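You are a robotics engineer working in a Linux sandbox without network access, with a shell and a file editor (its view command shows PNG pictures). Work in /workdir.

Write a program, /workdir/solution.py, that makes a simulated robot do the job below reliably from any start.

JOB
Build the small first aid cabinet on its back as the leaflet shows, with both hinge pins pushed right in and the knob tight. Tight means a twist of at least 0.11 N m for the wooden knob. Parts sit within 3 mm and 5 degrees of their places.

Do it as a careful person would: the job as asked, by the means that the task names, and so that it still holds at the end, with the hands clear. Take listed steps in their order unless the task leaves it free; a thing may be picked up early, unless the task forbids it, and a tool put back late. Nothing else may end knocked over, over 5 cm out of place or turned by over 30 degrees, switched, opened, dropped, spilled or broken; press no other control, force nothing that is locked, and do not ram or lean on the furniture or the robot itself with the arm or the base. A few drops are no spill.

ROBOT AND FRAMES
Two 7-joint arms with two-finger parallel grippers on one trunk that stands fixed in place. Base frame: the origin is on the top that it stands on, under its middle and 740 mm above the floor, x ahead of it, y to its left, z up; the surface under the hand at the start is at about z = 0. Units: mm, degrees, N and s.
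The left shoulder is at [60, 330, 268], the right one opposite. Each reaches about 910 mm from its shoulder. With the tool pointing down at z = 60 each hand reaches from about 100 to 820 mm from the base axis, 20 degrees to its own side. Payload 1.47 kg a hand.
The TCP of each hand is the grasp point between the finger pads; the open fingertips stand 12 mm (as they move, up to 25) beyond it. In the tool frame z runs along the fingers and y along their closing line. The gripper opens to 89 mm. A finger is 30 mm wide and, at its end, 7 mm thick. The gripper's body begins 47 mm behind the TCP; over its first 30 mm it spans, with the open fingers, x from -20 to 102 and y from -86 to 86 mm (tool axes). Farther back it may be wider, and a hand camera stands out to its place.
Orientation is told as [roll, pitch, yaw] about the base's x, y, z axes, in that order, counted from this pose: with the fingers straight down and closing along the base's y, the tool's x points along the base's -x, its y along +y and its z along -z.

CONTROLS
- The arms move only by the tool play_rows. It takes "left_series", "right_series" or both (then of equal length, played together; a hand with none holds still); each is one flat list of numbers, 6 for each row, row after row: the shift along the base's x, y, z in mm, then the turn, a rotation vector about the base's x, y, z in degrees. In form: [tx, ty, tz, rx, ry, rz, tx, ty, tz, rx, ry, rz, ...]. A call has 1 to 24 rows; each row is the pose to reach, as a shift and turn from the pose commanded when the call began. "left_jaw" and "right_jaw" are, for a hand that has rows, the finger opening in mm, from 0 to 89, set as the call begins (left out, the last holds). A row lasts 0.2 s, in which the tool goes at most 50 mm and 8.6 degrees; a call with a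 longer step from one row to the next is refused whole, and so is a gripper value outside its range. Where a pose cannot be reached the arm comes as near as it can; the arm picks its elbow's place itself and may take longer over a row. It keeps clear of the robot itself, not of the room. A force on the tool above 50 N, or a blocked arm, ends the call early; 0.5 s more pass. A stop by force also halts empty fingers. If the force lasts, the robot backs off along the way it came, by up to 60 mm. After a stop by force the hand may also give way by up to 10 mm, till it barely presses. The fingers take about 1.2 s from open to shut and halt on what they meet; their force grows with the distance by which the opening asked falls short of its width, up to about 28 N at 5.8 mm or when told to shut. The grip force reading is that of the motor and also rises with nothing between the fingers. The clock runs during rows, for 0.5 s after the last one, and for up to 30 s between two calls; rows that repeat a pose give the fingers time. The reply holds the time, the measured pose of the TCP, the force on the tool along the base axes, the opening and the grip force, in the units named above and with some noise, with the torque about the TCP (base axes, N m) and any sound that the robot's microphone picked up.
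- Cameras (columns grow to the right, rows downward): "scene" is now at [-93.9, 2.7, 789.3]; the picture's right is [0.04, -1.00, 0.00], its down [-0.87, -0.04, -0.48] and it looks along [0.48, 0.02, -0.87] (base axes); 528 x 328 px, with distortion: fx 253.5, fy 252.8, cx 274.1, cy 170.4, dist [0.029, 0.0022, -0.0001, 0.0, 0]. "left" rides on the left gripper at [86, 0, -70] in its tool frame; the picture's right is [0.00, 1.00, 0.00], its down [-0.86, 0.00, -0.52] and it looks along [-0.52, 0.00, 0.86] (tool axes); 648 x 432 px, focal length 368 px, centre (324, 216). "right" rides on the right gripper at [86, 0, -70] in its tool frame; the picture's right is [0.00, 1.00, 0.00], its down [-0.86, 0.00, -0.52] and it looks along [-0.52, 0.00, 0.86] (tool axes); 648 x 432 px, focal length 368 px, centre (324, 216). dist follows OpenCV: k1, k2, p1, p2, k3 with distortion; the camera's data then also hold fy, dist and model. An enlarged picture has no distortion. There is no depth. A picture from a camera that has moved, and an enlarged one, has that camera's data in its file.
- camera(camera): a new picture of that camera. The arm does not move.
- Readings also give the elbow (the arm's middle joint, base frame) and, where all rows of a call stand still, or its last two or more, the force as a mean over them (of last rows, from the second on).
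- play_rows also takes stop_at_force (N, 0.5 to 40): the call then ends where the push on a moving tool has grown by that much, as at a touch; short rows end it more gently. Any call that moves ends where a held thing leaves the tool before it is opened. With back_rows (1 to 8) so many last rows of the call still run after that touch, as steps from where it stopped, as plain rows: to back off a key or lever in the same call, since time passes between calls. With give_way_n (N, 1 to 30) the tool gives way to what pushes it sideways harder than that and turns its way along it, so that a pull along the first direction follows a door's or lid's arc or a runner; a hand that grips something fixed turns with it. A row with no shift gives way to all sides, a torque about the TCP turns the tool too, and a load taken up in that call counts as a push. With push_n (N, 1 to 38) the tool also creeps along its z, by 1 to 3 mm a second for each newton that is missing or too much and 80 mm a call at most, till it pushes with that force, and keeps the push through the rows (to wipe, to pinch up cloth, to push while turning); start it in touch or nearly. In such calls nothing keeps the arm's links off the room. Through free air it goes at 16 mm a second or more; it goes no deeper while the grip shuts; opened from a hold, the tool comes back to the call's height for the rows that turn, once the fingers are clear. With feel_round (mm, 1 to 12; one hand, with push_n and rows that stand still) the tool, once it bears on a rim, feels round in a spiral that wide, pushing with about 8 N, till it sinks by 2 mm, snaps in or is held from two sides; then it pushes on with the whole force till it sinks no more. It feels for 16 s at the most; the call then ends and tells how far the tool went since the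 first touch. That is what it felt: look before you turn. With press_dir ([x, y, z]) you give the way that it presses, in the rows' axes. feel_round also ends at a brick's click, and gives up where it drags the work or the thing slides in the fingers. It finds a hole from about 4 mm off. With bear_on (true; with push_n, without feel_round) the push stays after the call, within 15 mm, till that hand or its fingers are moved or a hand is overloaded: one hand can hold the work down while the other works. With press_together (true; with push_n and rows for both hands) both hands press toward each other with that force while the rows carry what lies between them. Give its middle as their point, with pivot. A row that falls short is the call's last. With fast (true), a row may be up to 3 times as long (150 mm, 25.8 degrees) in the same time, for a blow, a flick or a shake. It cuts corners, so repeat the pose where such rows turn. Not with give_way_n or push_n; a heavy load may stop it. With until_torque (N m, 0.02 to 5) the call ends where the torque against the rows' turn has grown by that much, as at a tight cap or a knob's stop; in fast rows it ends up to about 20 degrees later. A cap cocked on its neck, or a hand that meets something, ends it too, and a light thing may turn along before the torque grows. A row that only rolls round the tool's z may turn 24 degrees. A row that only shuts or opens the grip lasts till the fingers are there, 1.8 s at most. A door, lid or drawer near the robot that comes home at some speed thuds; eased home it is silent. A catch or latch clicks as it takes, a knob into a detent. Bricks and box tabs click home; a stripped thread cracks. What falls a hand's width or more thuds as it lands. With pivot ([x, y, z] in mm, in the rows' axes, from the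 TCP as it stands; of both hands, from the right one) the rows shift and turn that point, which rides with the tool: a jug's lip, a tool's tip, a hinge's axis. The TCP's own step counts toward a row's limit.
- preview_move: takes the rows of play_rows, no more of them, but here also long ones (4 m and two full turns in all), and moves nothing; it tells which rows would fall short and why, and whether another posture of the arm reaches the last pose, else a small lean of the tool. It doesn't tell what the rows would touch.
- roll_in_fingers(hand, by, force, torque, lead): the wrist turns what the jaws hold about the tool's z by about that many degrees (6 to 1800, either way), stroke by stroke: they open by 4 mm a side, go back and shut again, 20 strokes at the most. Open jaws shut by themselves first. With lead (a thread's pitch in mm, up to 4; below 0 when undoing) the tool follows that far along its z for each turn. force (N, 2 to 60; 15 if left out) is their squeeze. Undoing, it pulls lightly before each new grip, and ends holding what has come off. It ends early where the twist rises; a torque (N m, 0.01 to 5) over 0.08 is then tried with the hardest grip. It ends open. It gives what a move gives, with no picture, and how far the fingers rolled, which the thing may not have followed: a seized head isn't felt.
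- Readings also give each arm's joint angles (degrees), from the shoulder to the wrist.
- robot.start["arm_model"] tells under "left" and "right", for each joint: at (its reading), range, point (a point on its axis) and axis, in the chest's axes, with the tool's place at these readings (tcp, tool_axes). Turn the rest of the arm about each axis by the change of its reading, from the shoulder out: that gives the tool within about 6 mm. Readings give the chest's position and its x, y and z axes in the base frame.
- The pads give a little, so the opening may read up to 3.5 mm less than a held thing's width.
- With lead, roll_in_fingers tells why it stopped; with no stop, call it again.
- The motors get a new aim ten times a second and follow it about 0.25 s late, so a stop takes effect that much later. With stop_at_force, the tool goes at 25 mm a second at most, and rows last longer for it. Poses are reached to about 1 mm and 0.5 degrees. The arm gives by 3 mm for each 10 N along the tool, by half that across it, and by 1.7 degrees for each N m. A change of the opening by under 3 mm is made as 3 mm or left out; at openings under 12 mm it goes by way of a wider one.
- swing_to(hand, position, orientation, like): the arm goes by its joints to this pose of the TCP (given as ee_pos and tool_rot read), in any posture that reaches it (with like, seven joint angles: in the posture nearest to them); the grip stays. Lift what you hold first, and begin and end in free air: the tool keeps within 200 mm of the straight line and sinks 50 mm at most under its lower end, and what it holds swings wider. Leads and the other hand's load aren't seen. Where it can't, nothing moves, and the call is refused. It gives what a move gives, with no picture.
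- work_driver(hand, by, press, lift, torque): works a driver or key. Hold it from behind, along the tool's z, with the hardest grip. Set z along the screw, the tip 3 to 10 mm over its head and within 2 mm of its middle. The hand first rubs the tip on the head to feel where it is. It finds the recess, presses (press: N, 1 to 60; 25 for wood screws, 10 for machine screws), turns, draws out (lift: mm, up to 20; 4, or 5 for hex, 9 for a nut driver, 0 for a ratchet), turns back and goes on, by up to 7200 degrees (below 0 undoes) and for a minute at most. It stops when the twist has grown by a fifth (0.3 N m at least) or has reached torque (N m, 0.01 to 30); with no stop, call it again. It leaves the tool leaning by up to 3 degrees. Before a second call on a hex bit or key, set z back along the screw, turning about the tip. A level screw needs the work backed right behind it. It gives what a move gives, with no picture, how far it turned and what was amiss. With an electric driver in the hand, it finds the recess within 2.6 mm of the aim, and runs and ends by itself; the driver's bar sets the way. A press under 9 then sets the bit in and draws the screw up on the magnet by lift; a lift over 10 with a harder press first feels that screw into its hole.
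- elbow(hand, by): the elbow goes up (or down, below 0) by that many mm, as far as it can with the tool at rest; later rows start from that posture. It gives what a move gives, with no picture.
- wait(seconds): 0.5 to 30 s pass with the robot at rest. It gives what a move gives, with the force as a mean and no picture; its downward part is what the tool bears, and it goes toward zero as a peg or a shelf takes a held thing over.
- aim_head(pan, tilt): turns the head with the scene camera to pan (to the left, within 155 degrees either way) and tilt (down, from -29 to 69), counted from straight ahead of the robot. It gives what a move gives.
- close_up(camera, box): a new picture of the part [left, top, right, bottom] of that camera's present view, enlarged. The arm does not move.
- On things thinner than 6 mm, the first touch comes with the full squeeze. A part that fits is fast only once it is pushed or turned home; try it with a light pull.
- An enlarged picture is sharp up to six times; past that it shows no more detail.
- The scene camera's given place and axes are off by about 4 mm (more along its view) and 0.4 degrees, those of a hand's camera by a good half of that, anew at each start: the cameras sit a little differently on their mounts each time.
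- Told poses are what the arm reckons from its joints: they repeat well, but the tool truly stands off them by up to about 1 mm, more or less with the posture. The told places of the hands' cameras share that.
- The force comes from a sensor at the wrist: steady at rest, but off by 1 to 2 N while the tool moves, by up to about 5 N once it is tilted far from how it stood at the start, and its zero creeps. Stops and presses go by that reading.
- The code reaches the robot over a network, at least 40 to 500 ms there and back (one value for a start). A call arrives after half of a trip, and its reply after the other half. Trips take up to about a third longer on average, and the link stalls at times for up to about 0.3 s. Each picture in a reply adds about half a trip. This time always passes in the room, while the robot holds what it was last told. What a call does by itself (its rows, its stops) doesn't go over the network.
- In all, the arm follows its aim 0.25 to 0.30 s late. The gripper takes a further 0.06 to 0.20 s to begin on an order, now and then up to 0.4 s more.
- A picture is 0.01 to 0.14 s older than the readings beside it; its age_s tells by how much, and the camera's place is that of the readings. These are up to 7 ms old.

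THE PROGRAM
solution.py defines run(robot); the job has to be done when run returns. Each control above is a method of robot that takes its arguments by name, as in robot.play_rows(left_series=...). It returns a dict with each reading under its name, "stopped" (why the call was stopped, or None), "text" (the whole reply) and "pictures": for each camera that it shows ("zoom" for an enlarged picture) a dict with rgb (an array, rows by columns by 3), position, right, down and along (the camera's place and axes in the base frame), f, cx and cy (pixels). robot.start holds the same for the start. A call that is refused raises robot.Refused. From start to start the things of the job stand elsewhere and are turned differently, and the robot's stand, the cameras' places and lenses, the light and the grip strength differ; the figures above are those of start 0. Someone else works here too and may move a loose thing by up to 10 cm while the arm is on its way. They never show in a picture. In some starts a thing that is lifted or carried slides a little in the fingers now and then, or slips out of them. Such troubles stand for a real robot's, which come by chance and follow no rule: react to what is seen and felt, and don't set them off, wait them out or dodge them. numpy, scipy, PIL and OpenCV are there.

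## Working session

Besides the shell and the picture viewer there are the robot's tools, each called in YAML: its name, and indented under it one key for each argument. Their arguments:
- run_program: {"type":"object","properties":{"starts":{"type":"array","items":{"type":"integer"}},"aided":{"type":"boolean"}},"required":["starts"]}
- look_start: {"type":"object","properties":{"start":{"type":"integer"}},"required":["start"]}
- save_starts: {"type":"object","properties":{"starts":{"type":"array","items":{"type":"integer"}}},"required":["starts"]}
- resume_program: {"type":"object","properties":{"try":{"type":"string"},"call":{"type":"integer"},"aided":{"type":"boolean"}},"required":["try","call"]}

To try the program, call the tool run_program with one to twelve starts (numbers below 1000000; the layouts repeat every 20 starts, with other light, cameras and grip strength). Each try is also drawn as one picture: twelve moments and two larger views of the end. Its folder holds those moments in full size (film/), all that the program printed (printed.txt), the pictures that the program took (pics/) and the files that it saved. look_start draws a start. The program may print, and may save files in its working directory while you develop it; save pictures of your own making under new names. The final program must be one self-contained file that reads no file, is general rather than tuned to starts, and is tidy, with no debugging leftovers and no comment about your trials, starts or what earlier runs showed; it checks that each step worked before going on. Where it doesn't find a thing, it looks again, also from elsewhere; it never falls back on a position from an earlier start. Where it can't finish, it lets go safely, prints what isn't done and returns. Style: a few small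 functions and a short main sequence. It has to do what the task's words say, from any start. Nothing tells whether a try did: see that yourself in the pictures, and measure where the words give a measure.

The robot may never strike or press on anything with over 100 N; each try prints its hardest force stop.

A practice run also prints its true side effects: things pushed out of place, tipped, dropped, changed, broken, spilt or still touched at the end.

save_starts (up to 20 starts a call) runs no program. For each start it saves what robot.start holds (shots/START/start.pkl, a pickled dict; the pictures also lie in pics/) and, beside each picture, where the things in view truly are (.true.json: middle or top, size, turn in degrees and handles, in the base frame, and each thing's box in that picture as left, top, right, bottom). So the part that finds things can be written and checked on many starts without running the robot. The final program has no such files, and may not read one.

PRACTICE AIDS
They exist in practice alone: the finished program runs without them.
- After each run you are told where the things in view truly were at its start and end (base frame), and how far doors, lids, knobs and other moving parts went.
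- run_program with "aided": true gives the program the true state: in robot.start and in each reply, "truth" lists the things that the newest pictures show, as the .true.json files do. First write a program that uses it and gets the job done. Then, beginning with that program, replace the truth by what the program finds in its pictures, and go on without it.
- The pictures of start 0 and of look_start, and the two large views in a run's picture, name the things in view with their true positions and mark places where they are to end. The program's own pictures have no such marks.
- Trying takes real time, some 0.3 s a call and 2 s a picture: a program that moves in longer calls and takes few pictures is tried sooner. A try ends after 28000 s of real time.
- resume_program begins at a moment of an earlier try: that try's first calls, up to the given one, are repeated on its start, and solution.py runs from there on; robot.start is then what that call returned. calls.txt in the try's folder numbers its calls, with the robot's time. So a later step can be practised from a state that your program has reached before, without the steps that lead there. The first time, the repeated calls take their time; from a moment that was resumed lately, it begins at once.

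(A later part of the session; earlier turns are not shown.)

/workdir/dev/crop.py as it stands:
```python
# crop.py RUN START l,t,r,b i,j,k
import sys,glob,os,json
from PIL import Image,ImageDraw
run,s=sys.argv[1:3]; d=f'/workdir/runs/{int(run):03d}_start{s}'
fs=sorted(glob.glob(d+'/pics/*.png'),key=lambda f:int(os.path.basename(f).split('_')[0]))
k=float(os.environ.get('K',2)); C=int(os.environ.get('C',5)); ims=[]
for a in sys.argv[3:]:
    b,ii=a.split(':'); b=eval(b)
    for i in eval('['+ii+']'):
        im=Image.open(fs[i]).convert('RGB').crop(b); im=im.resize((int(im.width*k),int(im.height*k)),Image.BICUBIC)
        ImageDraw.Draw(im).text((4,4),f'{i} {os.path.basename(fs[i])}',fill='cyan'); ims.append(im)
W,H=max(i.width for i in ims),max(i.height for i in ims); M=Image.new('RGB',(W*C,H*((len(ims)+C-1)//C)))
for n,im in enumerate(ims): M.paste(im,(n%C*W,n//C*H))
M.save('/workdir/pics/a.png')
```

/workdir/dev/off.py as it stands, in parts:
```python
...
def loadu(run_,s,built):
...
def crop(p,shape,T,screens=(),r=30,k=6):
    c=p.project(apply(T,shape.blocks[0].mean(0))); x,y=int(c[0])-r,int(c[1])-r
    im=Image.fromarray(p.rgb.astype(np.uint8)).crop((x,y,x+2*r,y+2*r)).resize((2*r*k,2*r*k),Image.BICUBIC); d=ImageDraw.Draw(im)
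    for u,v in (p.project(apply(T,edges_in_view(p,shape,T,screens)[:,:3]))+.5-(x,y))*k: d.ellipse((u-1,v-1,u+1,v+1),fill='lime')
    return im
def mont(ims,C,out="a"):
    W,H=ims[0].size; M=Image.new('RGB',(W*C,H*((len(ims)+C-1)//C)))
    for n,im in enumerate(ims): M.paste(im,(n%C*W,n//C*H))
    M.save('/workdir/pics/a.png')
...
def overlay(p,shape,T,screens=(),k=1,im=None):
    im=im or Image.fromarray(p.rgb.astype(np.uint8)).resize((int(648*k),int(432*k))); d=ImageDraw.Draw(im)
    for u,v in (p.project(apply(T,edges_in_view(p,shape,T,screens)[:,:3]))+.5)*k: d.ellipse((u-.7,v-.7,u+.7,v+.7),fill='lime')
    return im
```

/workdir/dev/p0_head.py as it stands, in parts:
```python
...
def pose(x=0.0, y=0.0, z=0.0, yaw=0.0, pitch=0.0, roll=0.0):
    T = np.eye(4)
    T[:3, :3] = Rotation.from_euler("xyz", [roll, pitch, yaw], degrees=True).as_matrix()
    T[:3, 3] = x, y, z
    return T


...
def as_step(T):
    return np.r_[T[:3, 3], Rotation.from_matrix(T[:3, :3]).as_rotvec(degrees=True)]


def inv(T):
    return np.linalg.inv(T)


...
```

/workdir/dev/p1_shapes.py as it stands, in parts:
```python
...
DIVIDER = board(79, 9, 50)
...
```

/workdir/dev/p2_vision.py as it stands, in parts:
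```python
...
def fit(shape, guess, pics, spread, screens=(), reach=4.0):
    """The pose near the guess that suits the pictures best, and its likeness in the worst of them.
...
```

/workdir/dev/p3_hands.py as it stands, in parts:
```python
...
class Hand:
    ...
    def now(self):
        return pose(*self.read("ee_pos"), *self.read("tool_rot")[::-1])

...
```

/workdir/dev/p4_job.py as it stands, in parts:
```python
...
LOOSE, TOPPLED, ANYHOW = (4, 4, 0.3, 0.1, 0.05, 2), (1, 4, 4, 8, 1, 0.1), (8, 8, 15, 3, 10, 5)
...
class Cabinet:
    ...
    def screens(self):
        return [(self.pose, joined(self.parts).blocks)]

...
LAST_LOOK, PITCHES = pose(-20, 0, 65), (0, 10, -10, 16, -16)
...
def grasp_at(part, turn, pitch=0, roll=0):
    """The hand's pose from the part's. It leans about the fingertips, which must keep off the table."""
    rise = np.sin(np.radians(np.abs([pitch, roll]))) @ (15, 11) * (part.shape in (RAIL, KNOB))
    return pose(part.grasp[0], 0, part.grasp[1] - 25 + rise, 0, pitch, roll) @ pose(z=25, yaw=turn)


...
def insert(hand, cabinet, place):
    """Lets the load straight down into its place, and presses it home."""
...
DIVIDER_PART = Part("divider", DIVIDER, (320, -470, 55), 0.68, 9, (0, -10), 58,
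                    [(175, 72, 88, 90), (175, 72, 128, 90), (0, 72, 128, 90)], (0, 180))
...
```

View /workdir/pics/a.png

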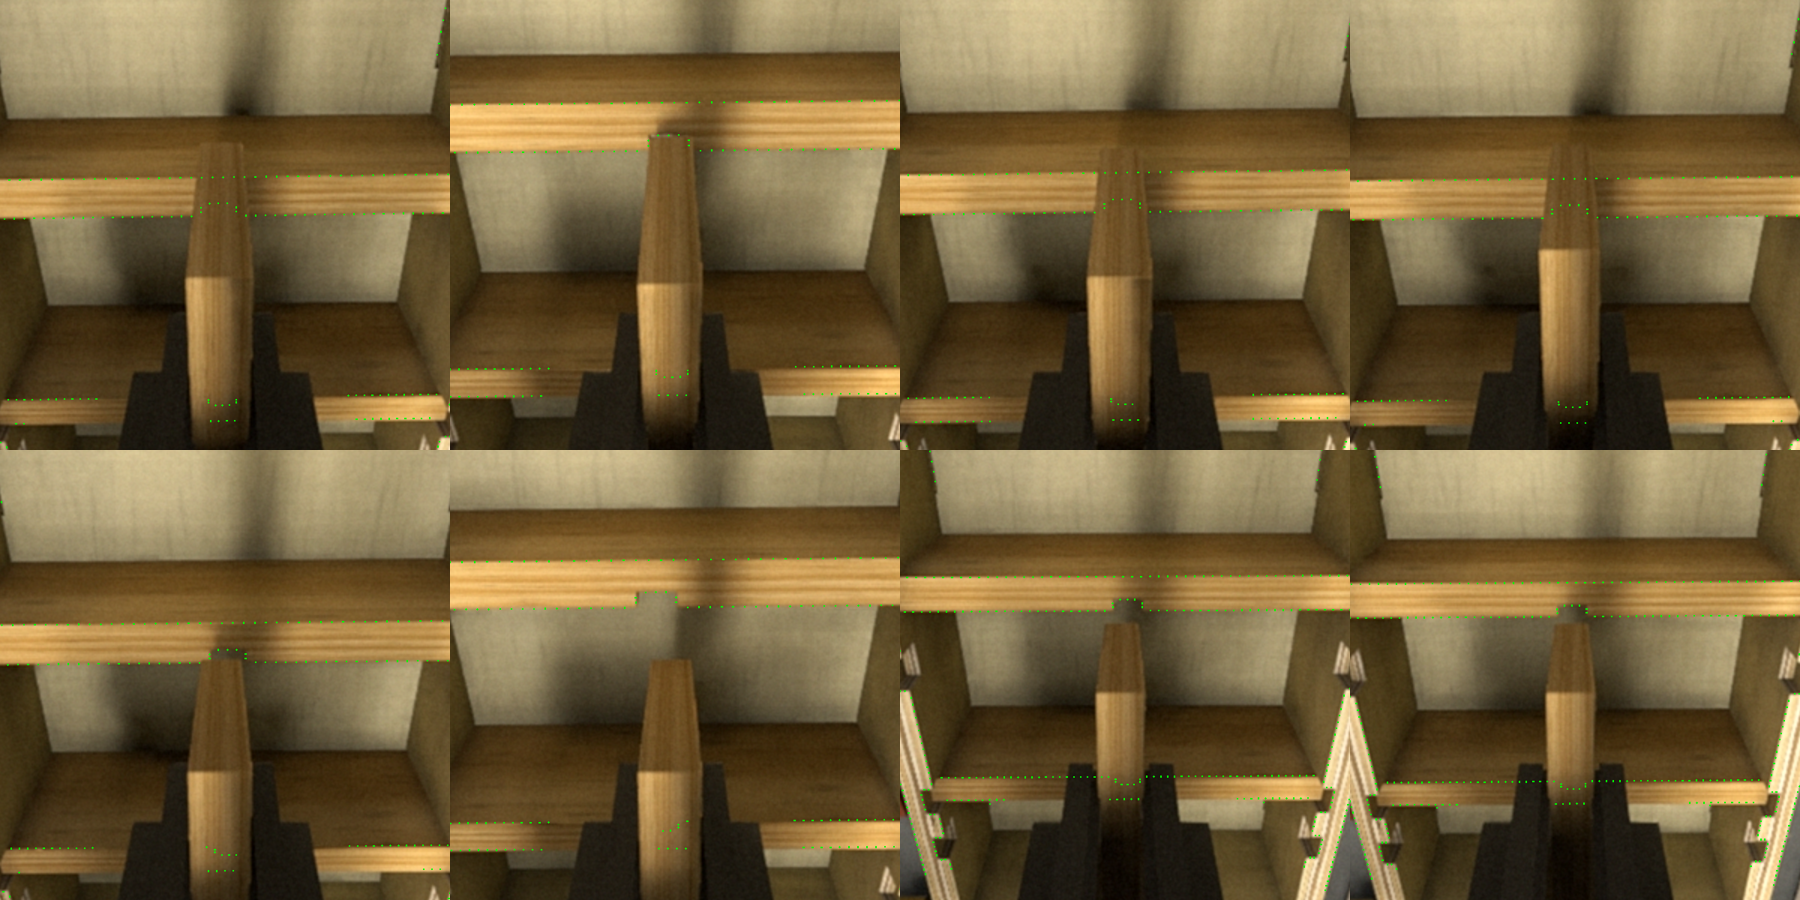

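```bash
cd /workdir/dev; K=0.62 C=18 python3 crop.py 100 365 "244,60,404,432:*range(96,132)" "244,60,404,432:*range(132,186)"
```

```text
(no output)
```

View /workdir/pics/a.png

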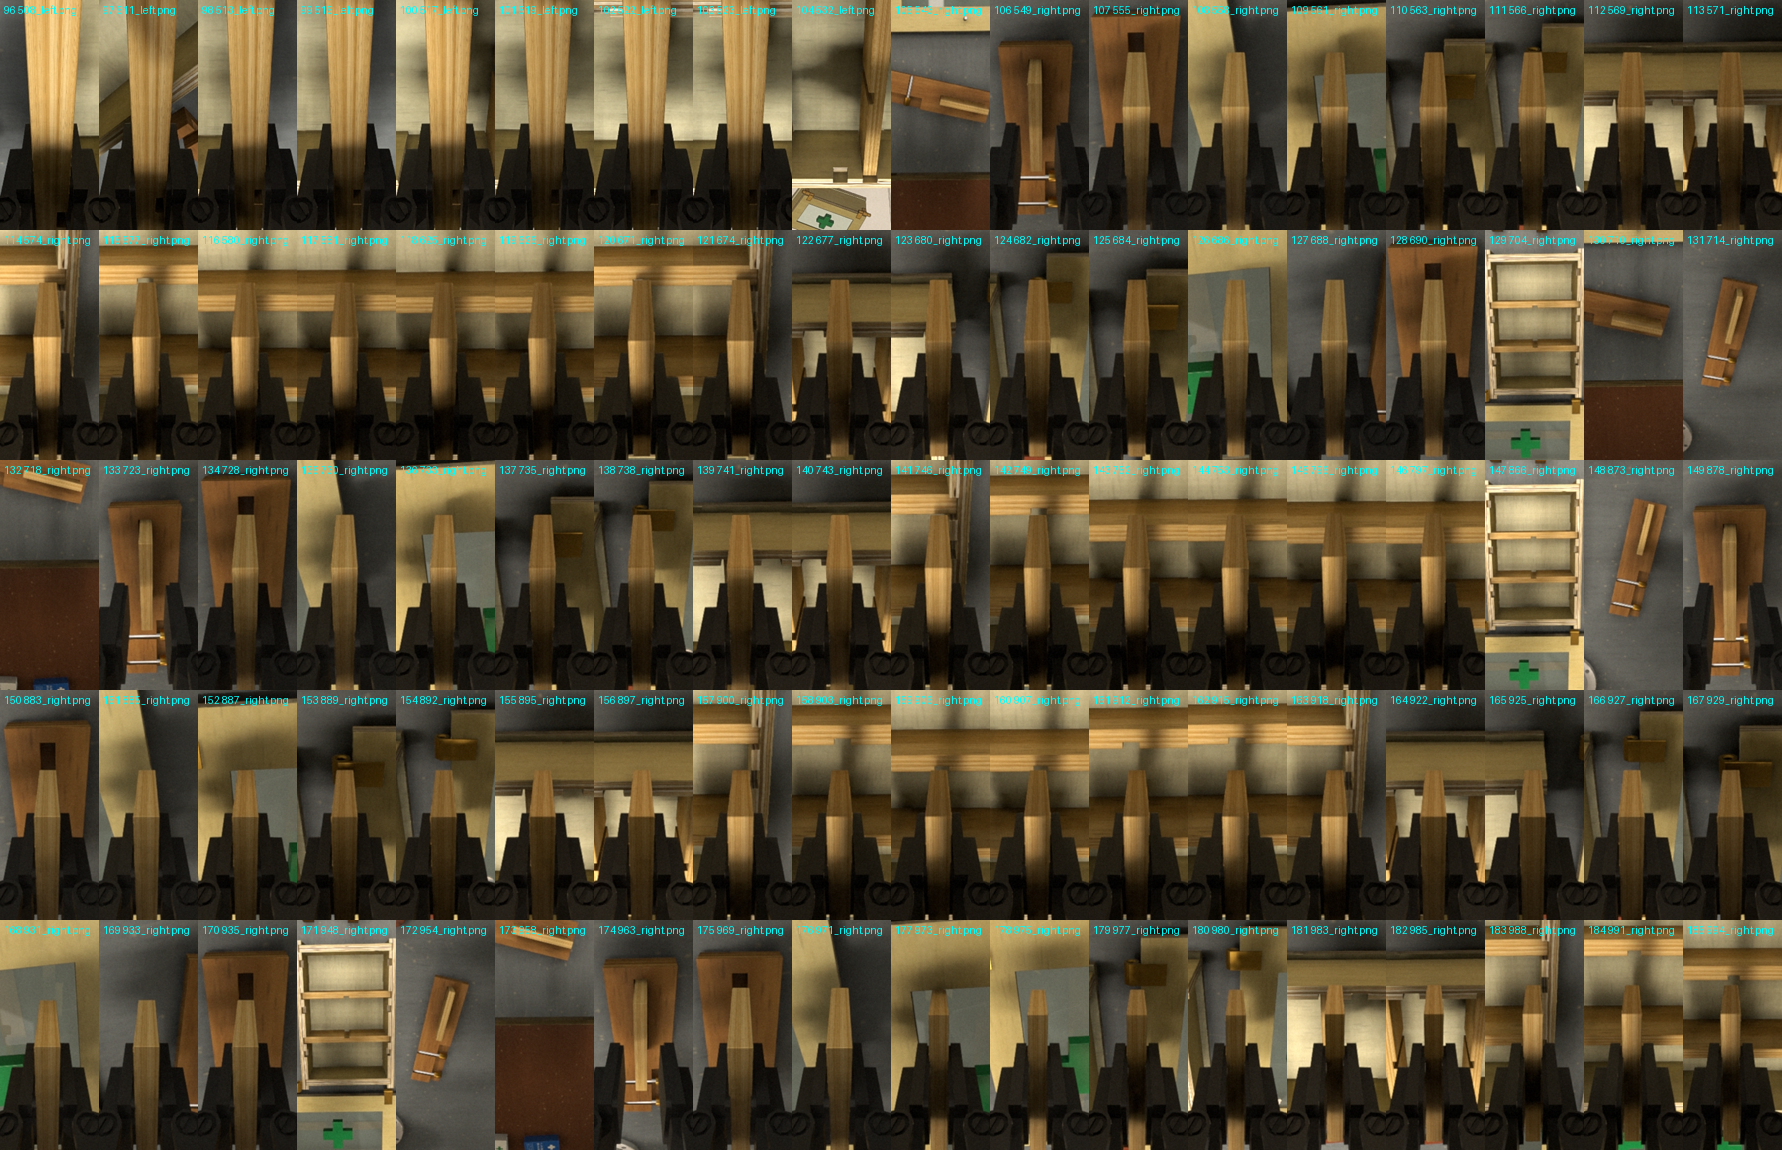

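```bash
cd /workdir/dev; cat > /tmp/k.py <<'E'
import sys; sys.path.insert(0,'/workdir/dev')
from off import *
P,c=loadu(100,365,6); ims=[]
for a,b in ((106,107),(133,134),(149,150),(174,175)):
    p=P(a,9.5); now=p.screens[0][0]
    best=None
    for turn in (0,):
        T0=now@inv(grasp_at(DIVIDER_PART,0)@LAST_LOOK)
        T,l=fit(DIVIDER,T0,[p],LOOSE); print(a,as_step(inv(T0)@T),l,T[:3,3])
    im=overlay(p,DIVIDER,T,k=3).crop((3*270,3*100,3*380,3*400)); ims.append(im)
    q=P(b,4.5); U=q.screens[0][0]@pose(0,0,10); ims.append(overlay(q,DIVIDER,U,k=3).crop((3*270,3*100,3*380,3*400)))
mont([i.resize((220,600)) for i in ims],8)
E
python3 /tmp/k.py
```

```text
106 [ 5.41 -2.02 -0.    0.   -0.    0.05] 0.48234362436809275 [ 352.67 -485.67   54.56]
133 [ 4.   -0.76 -0.05  0.   -0.    0.28] 0.46153846153846156 [ 354.46 -485.73   56.47]
149 [-4.25 -1.28 -0.01 -0.   -0.   -0.37] 0.08980577805475809 [ 365.48 -487.78   55.85]
174 [-3.06 -1.28 -0.1   0.    0.    0.07] 0.483641773097006 [ 366.21 -488.25   60.26]
```

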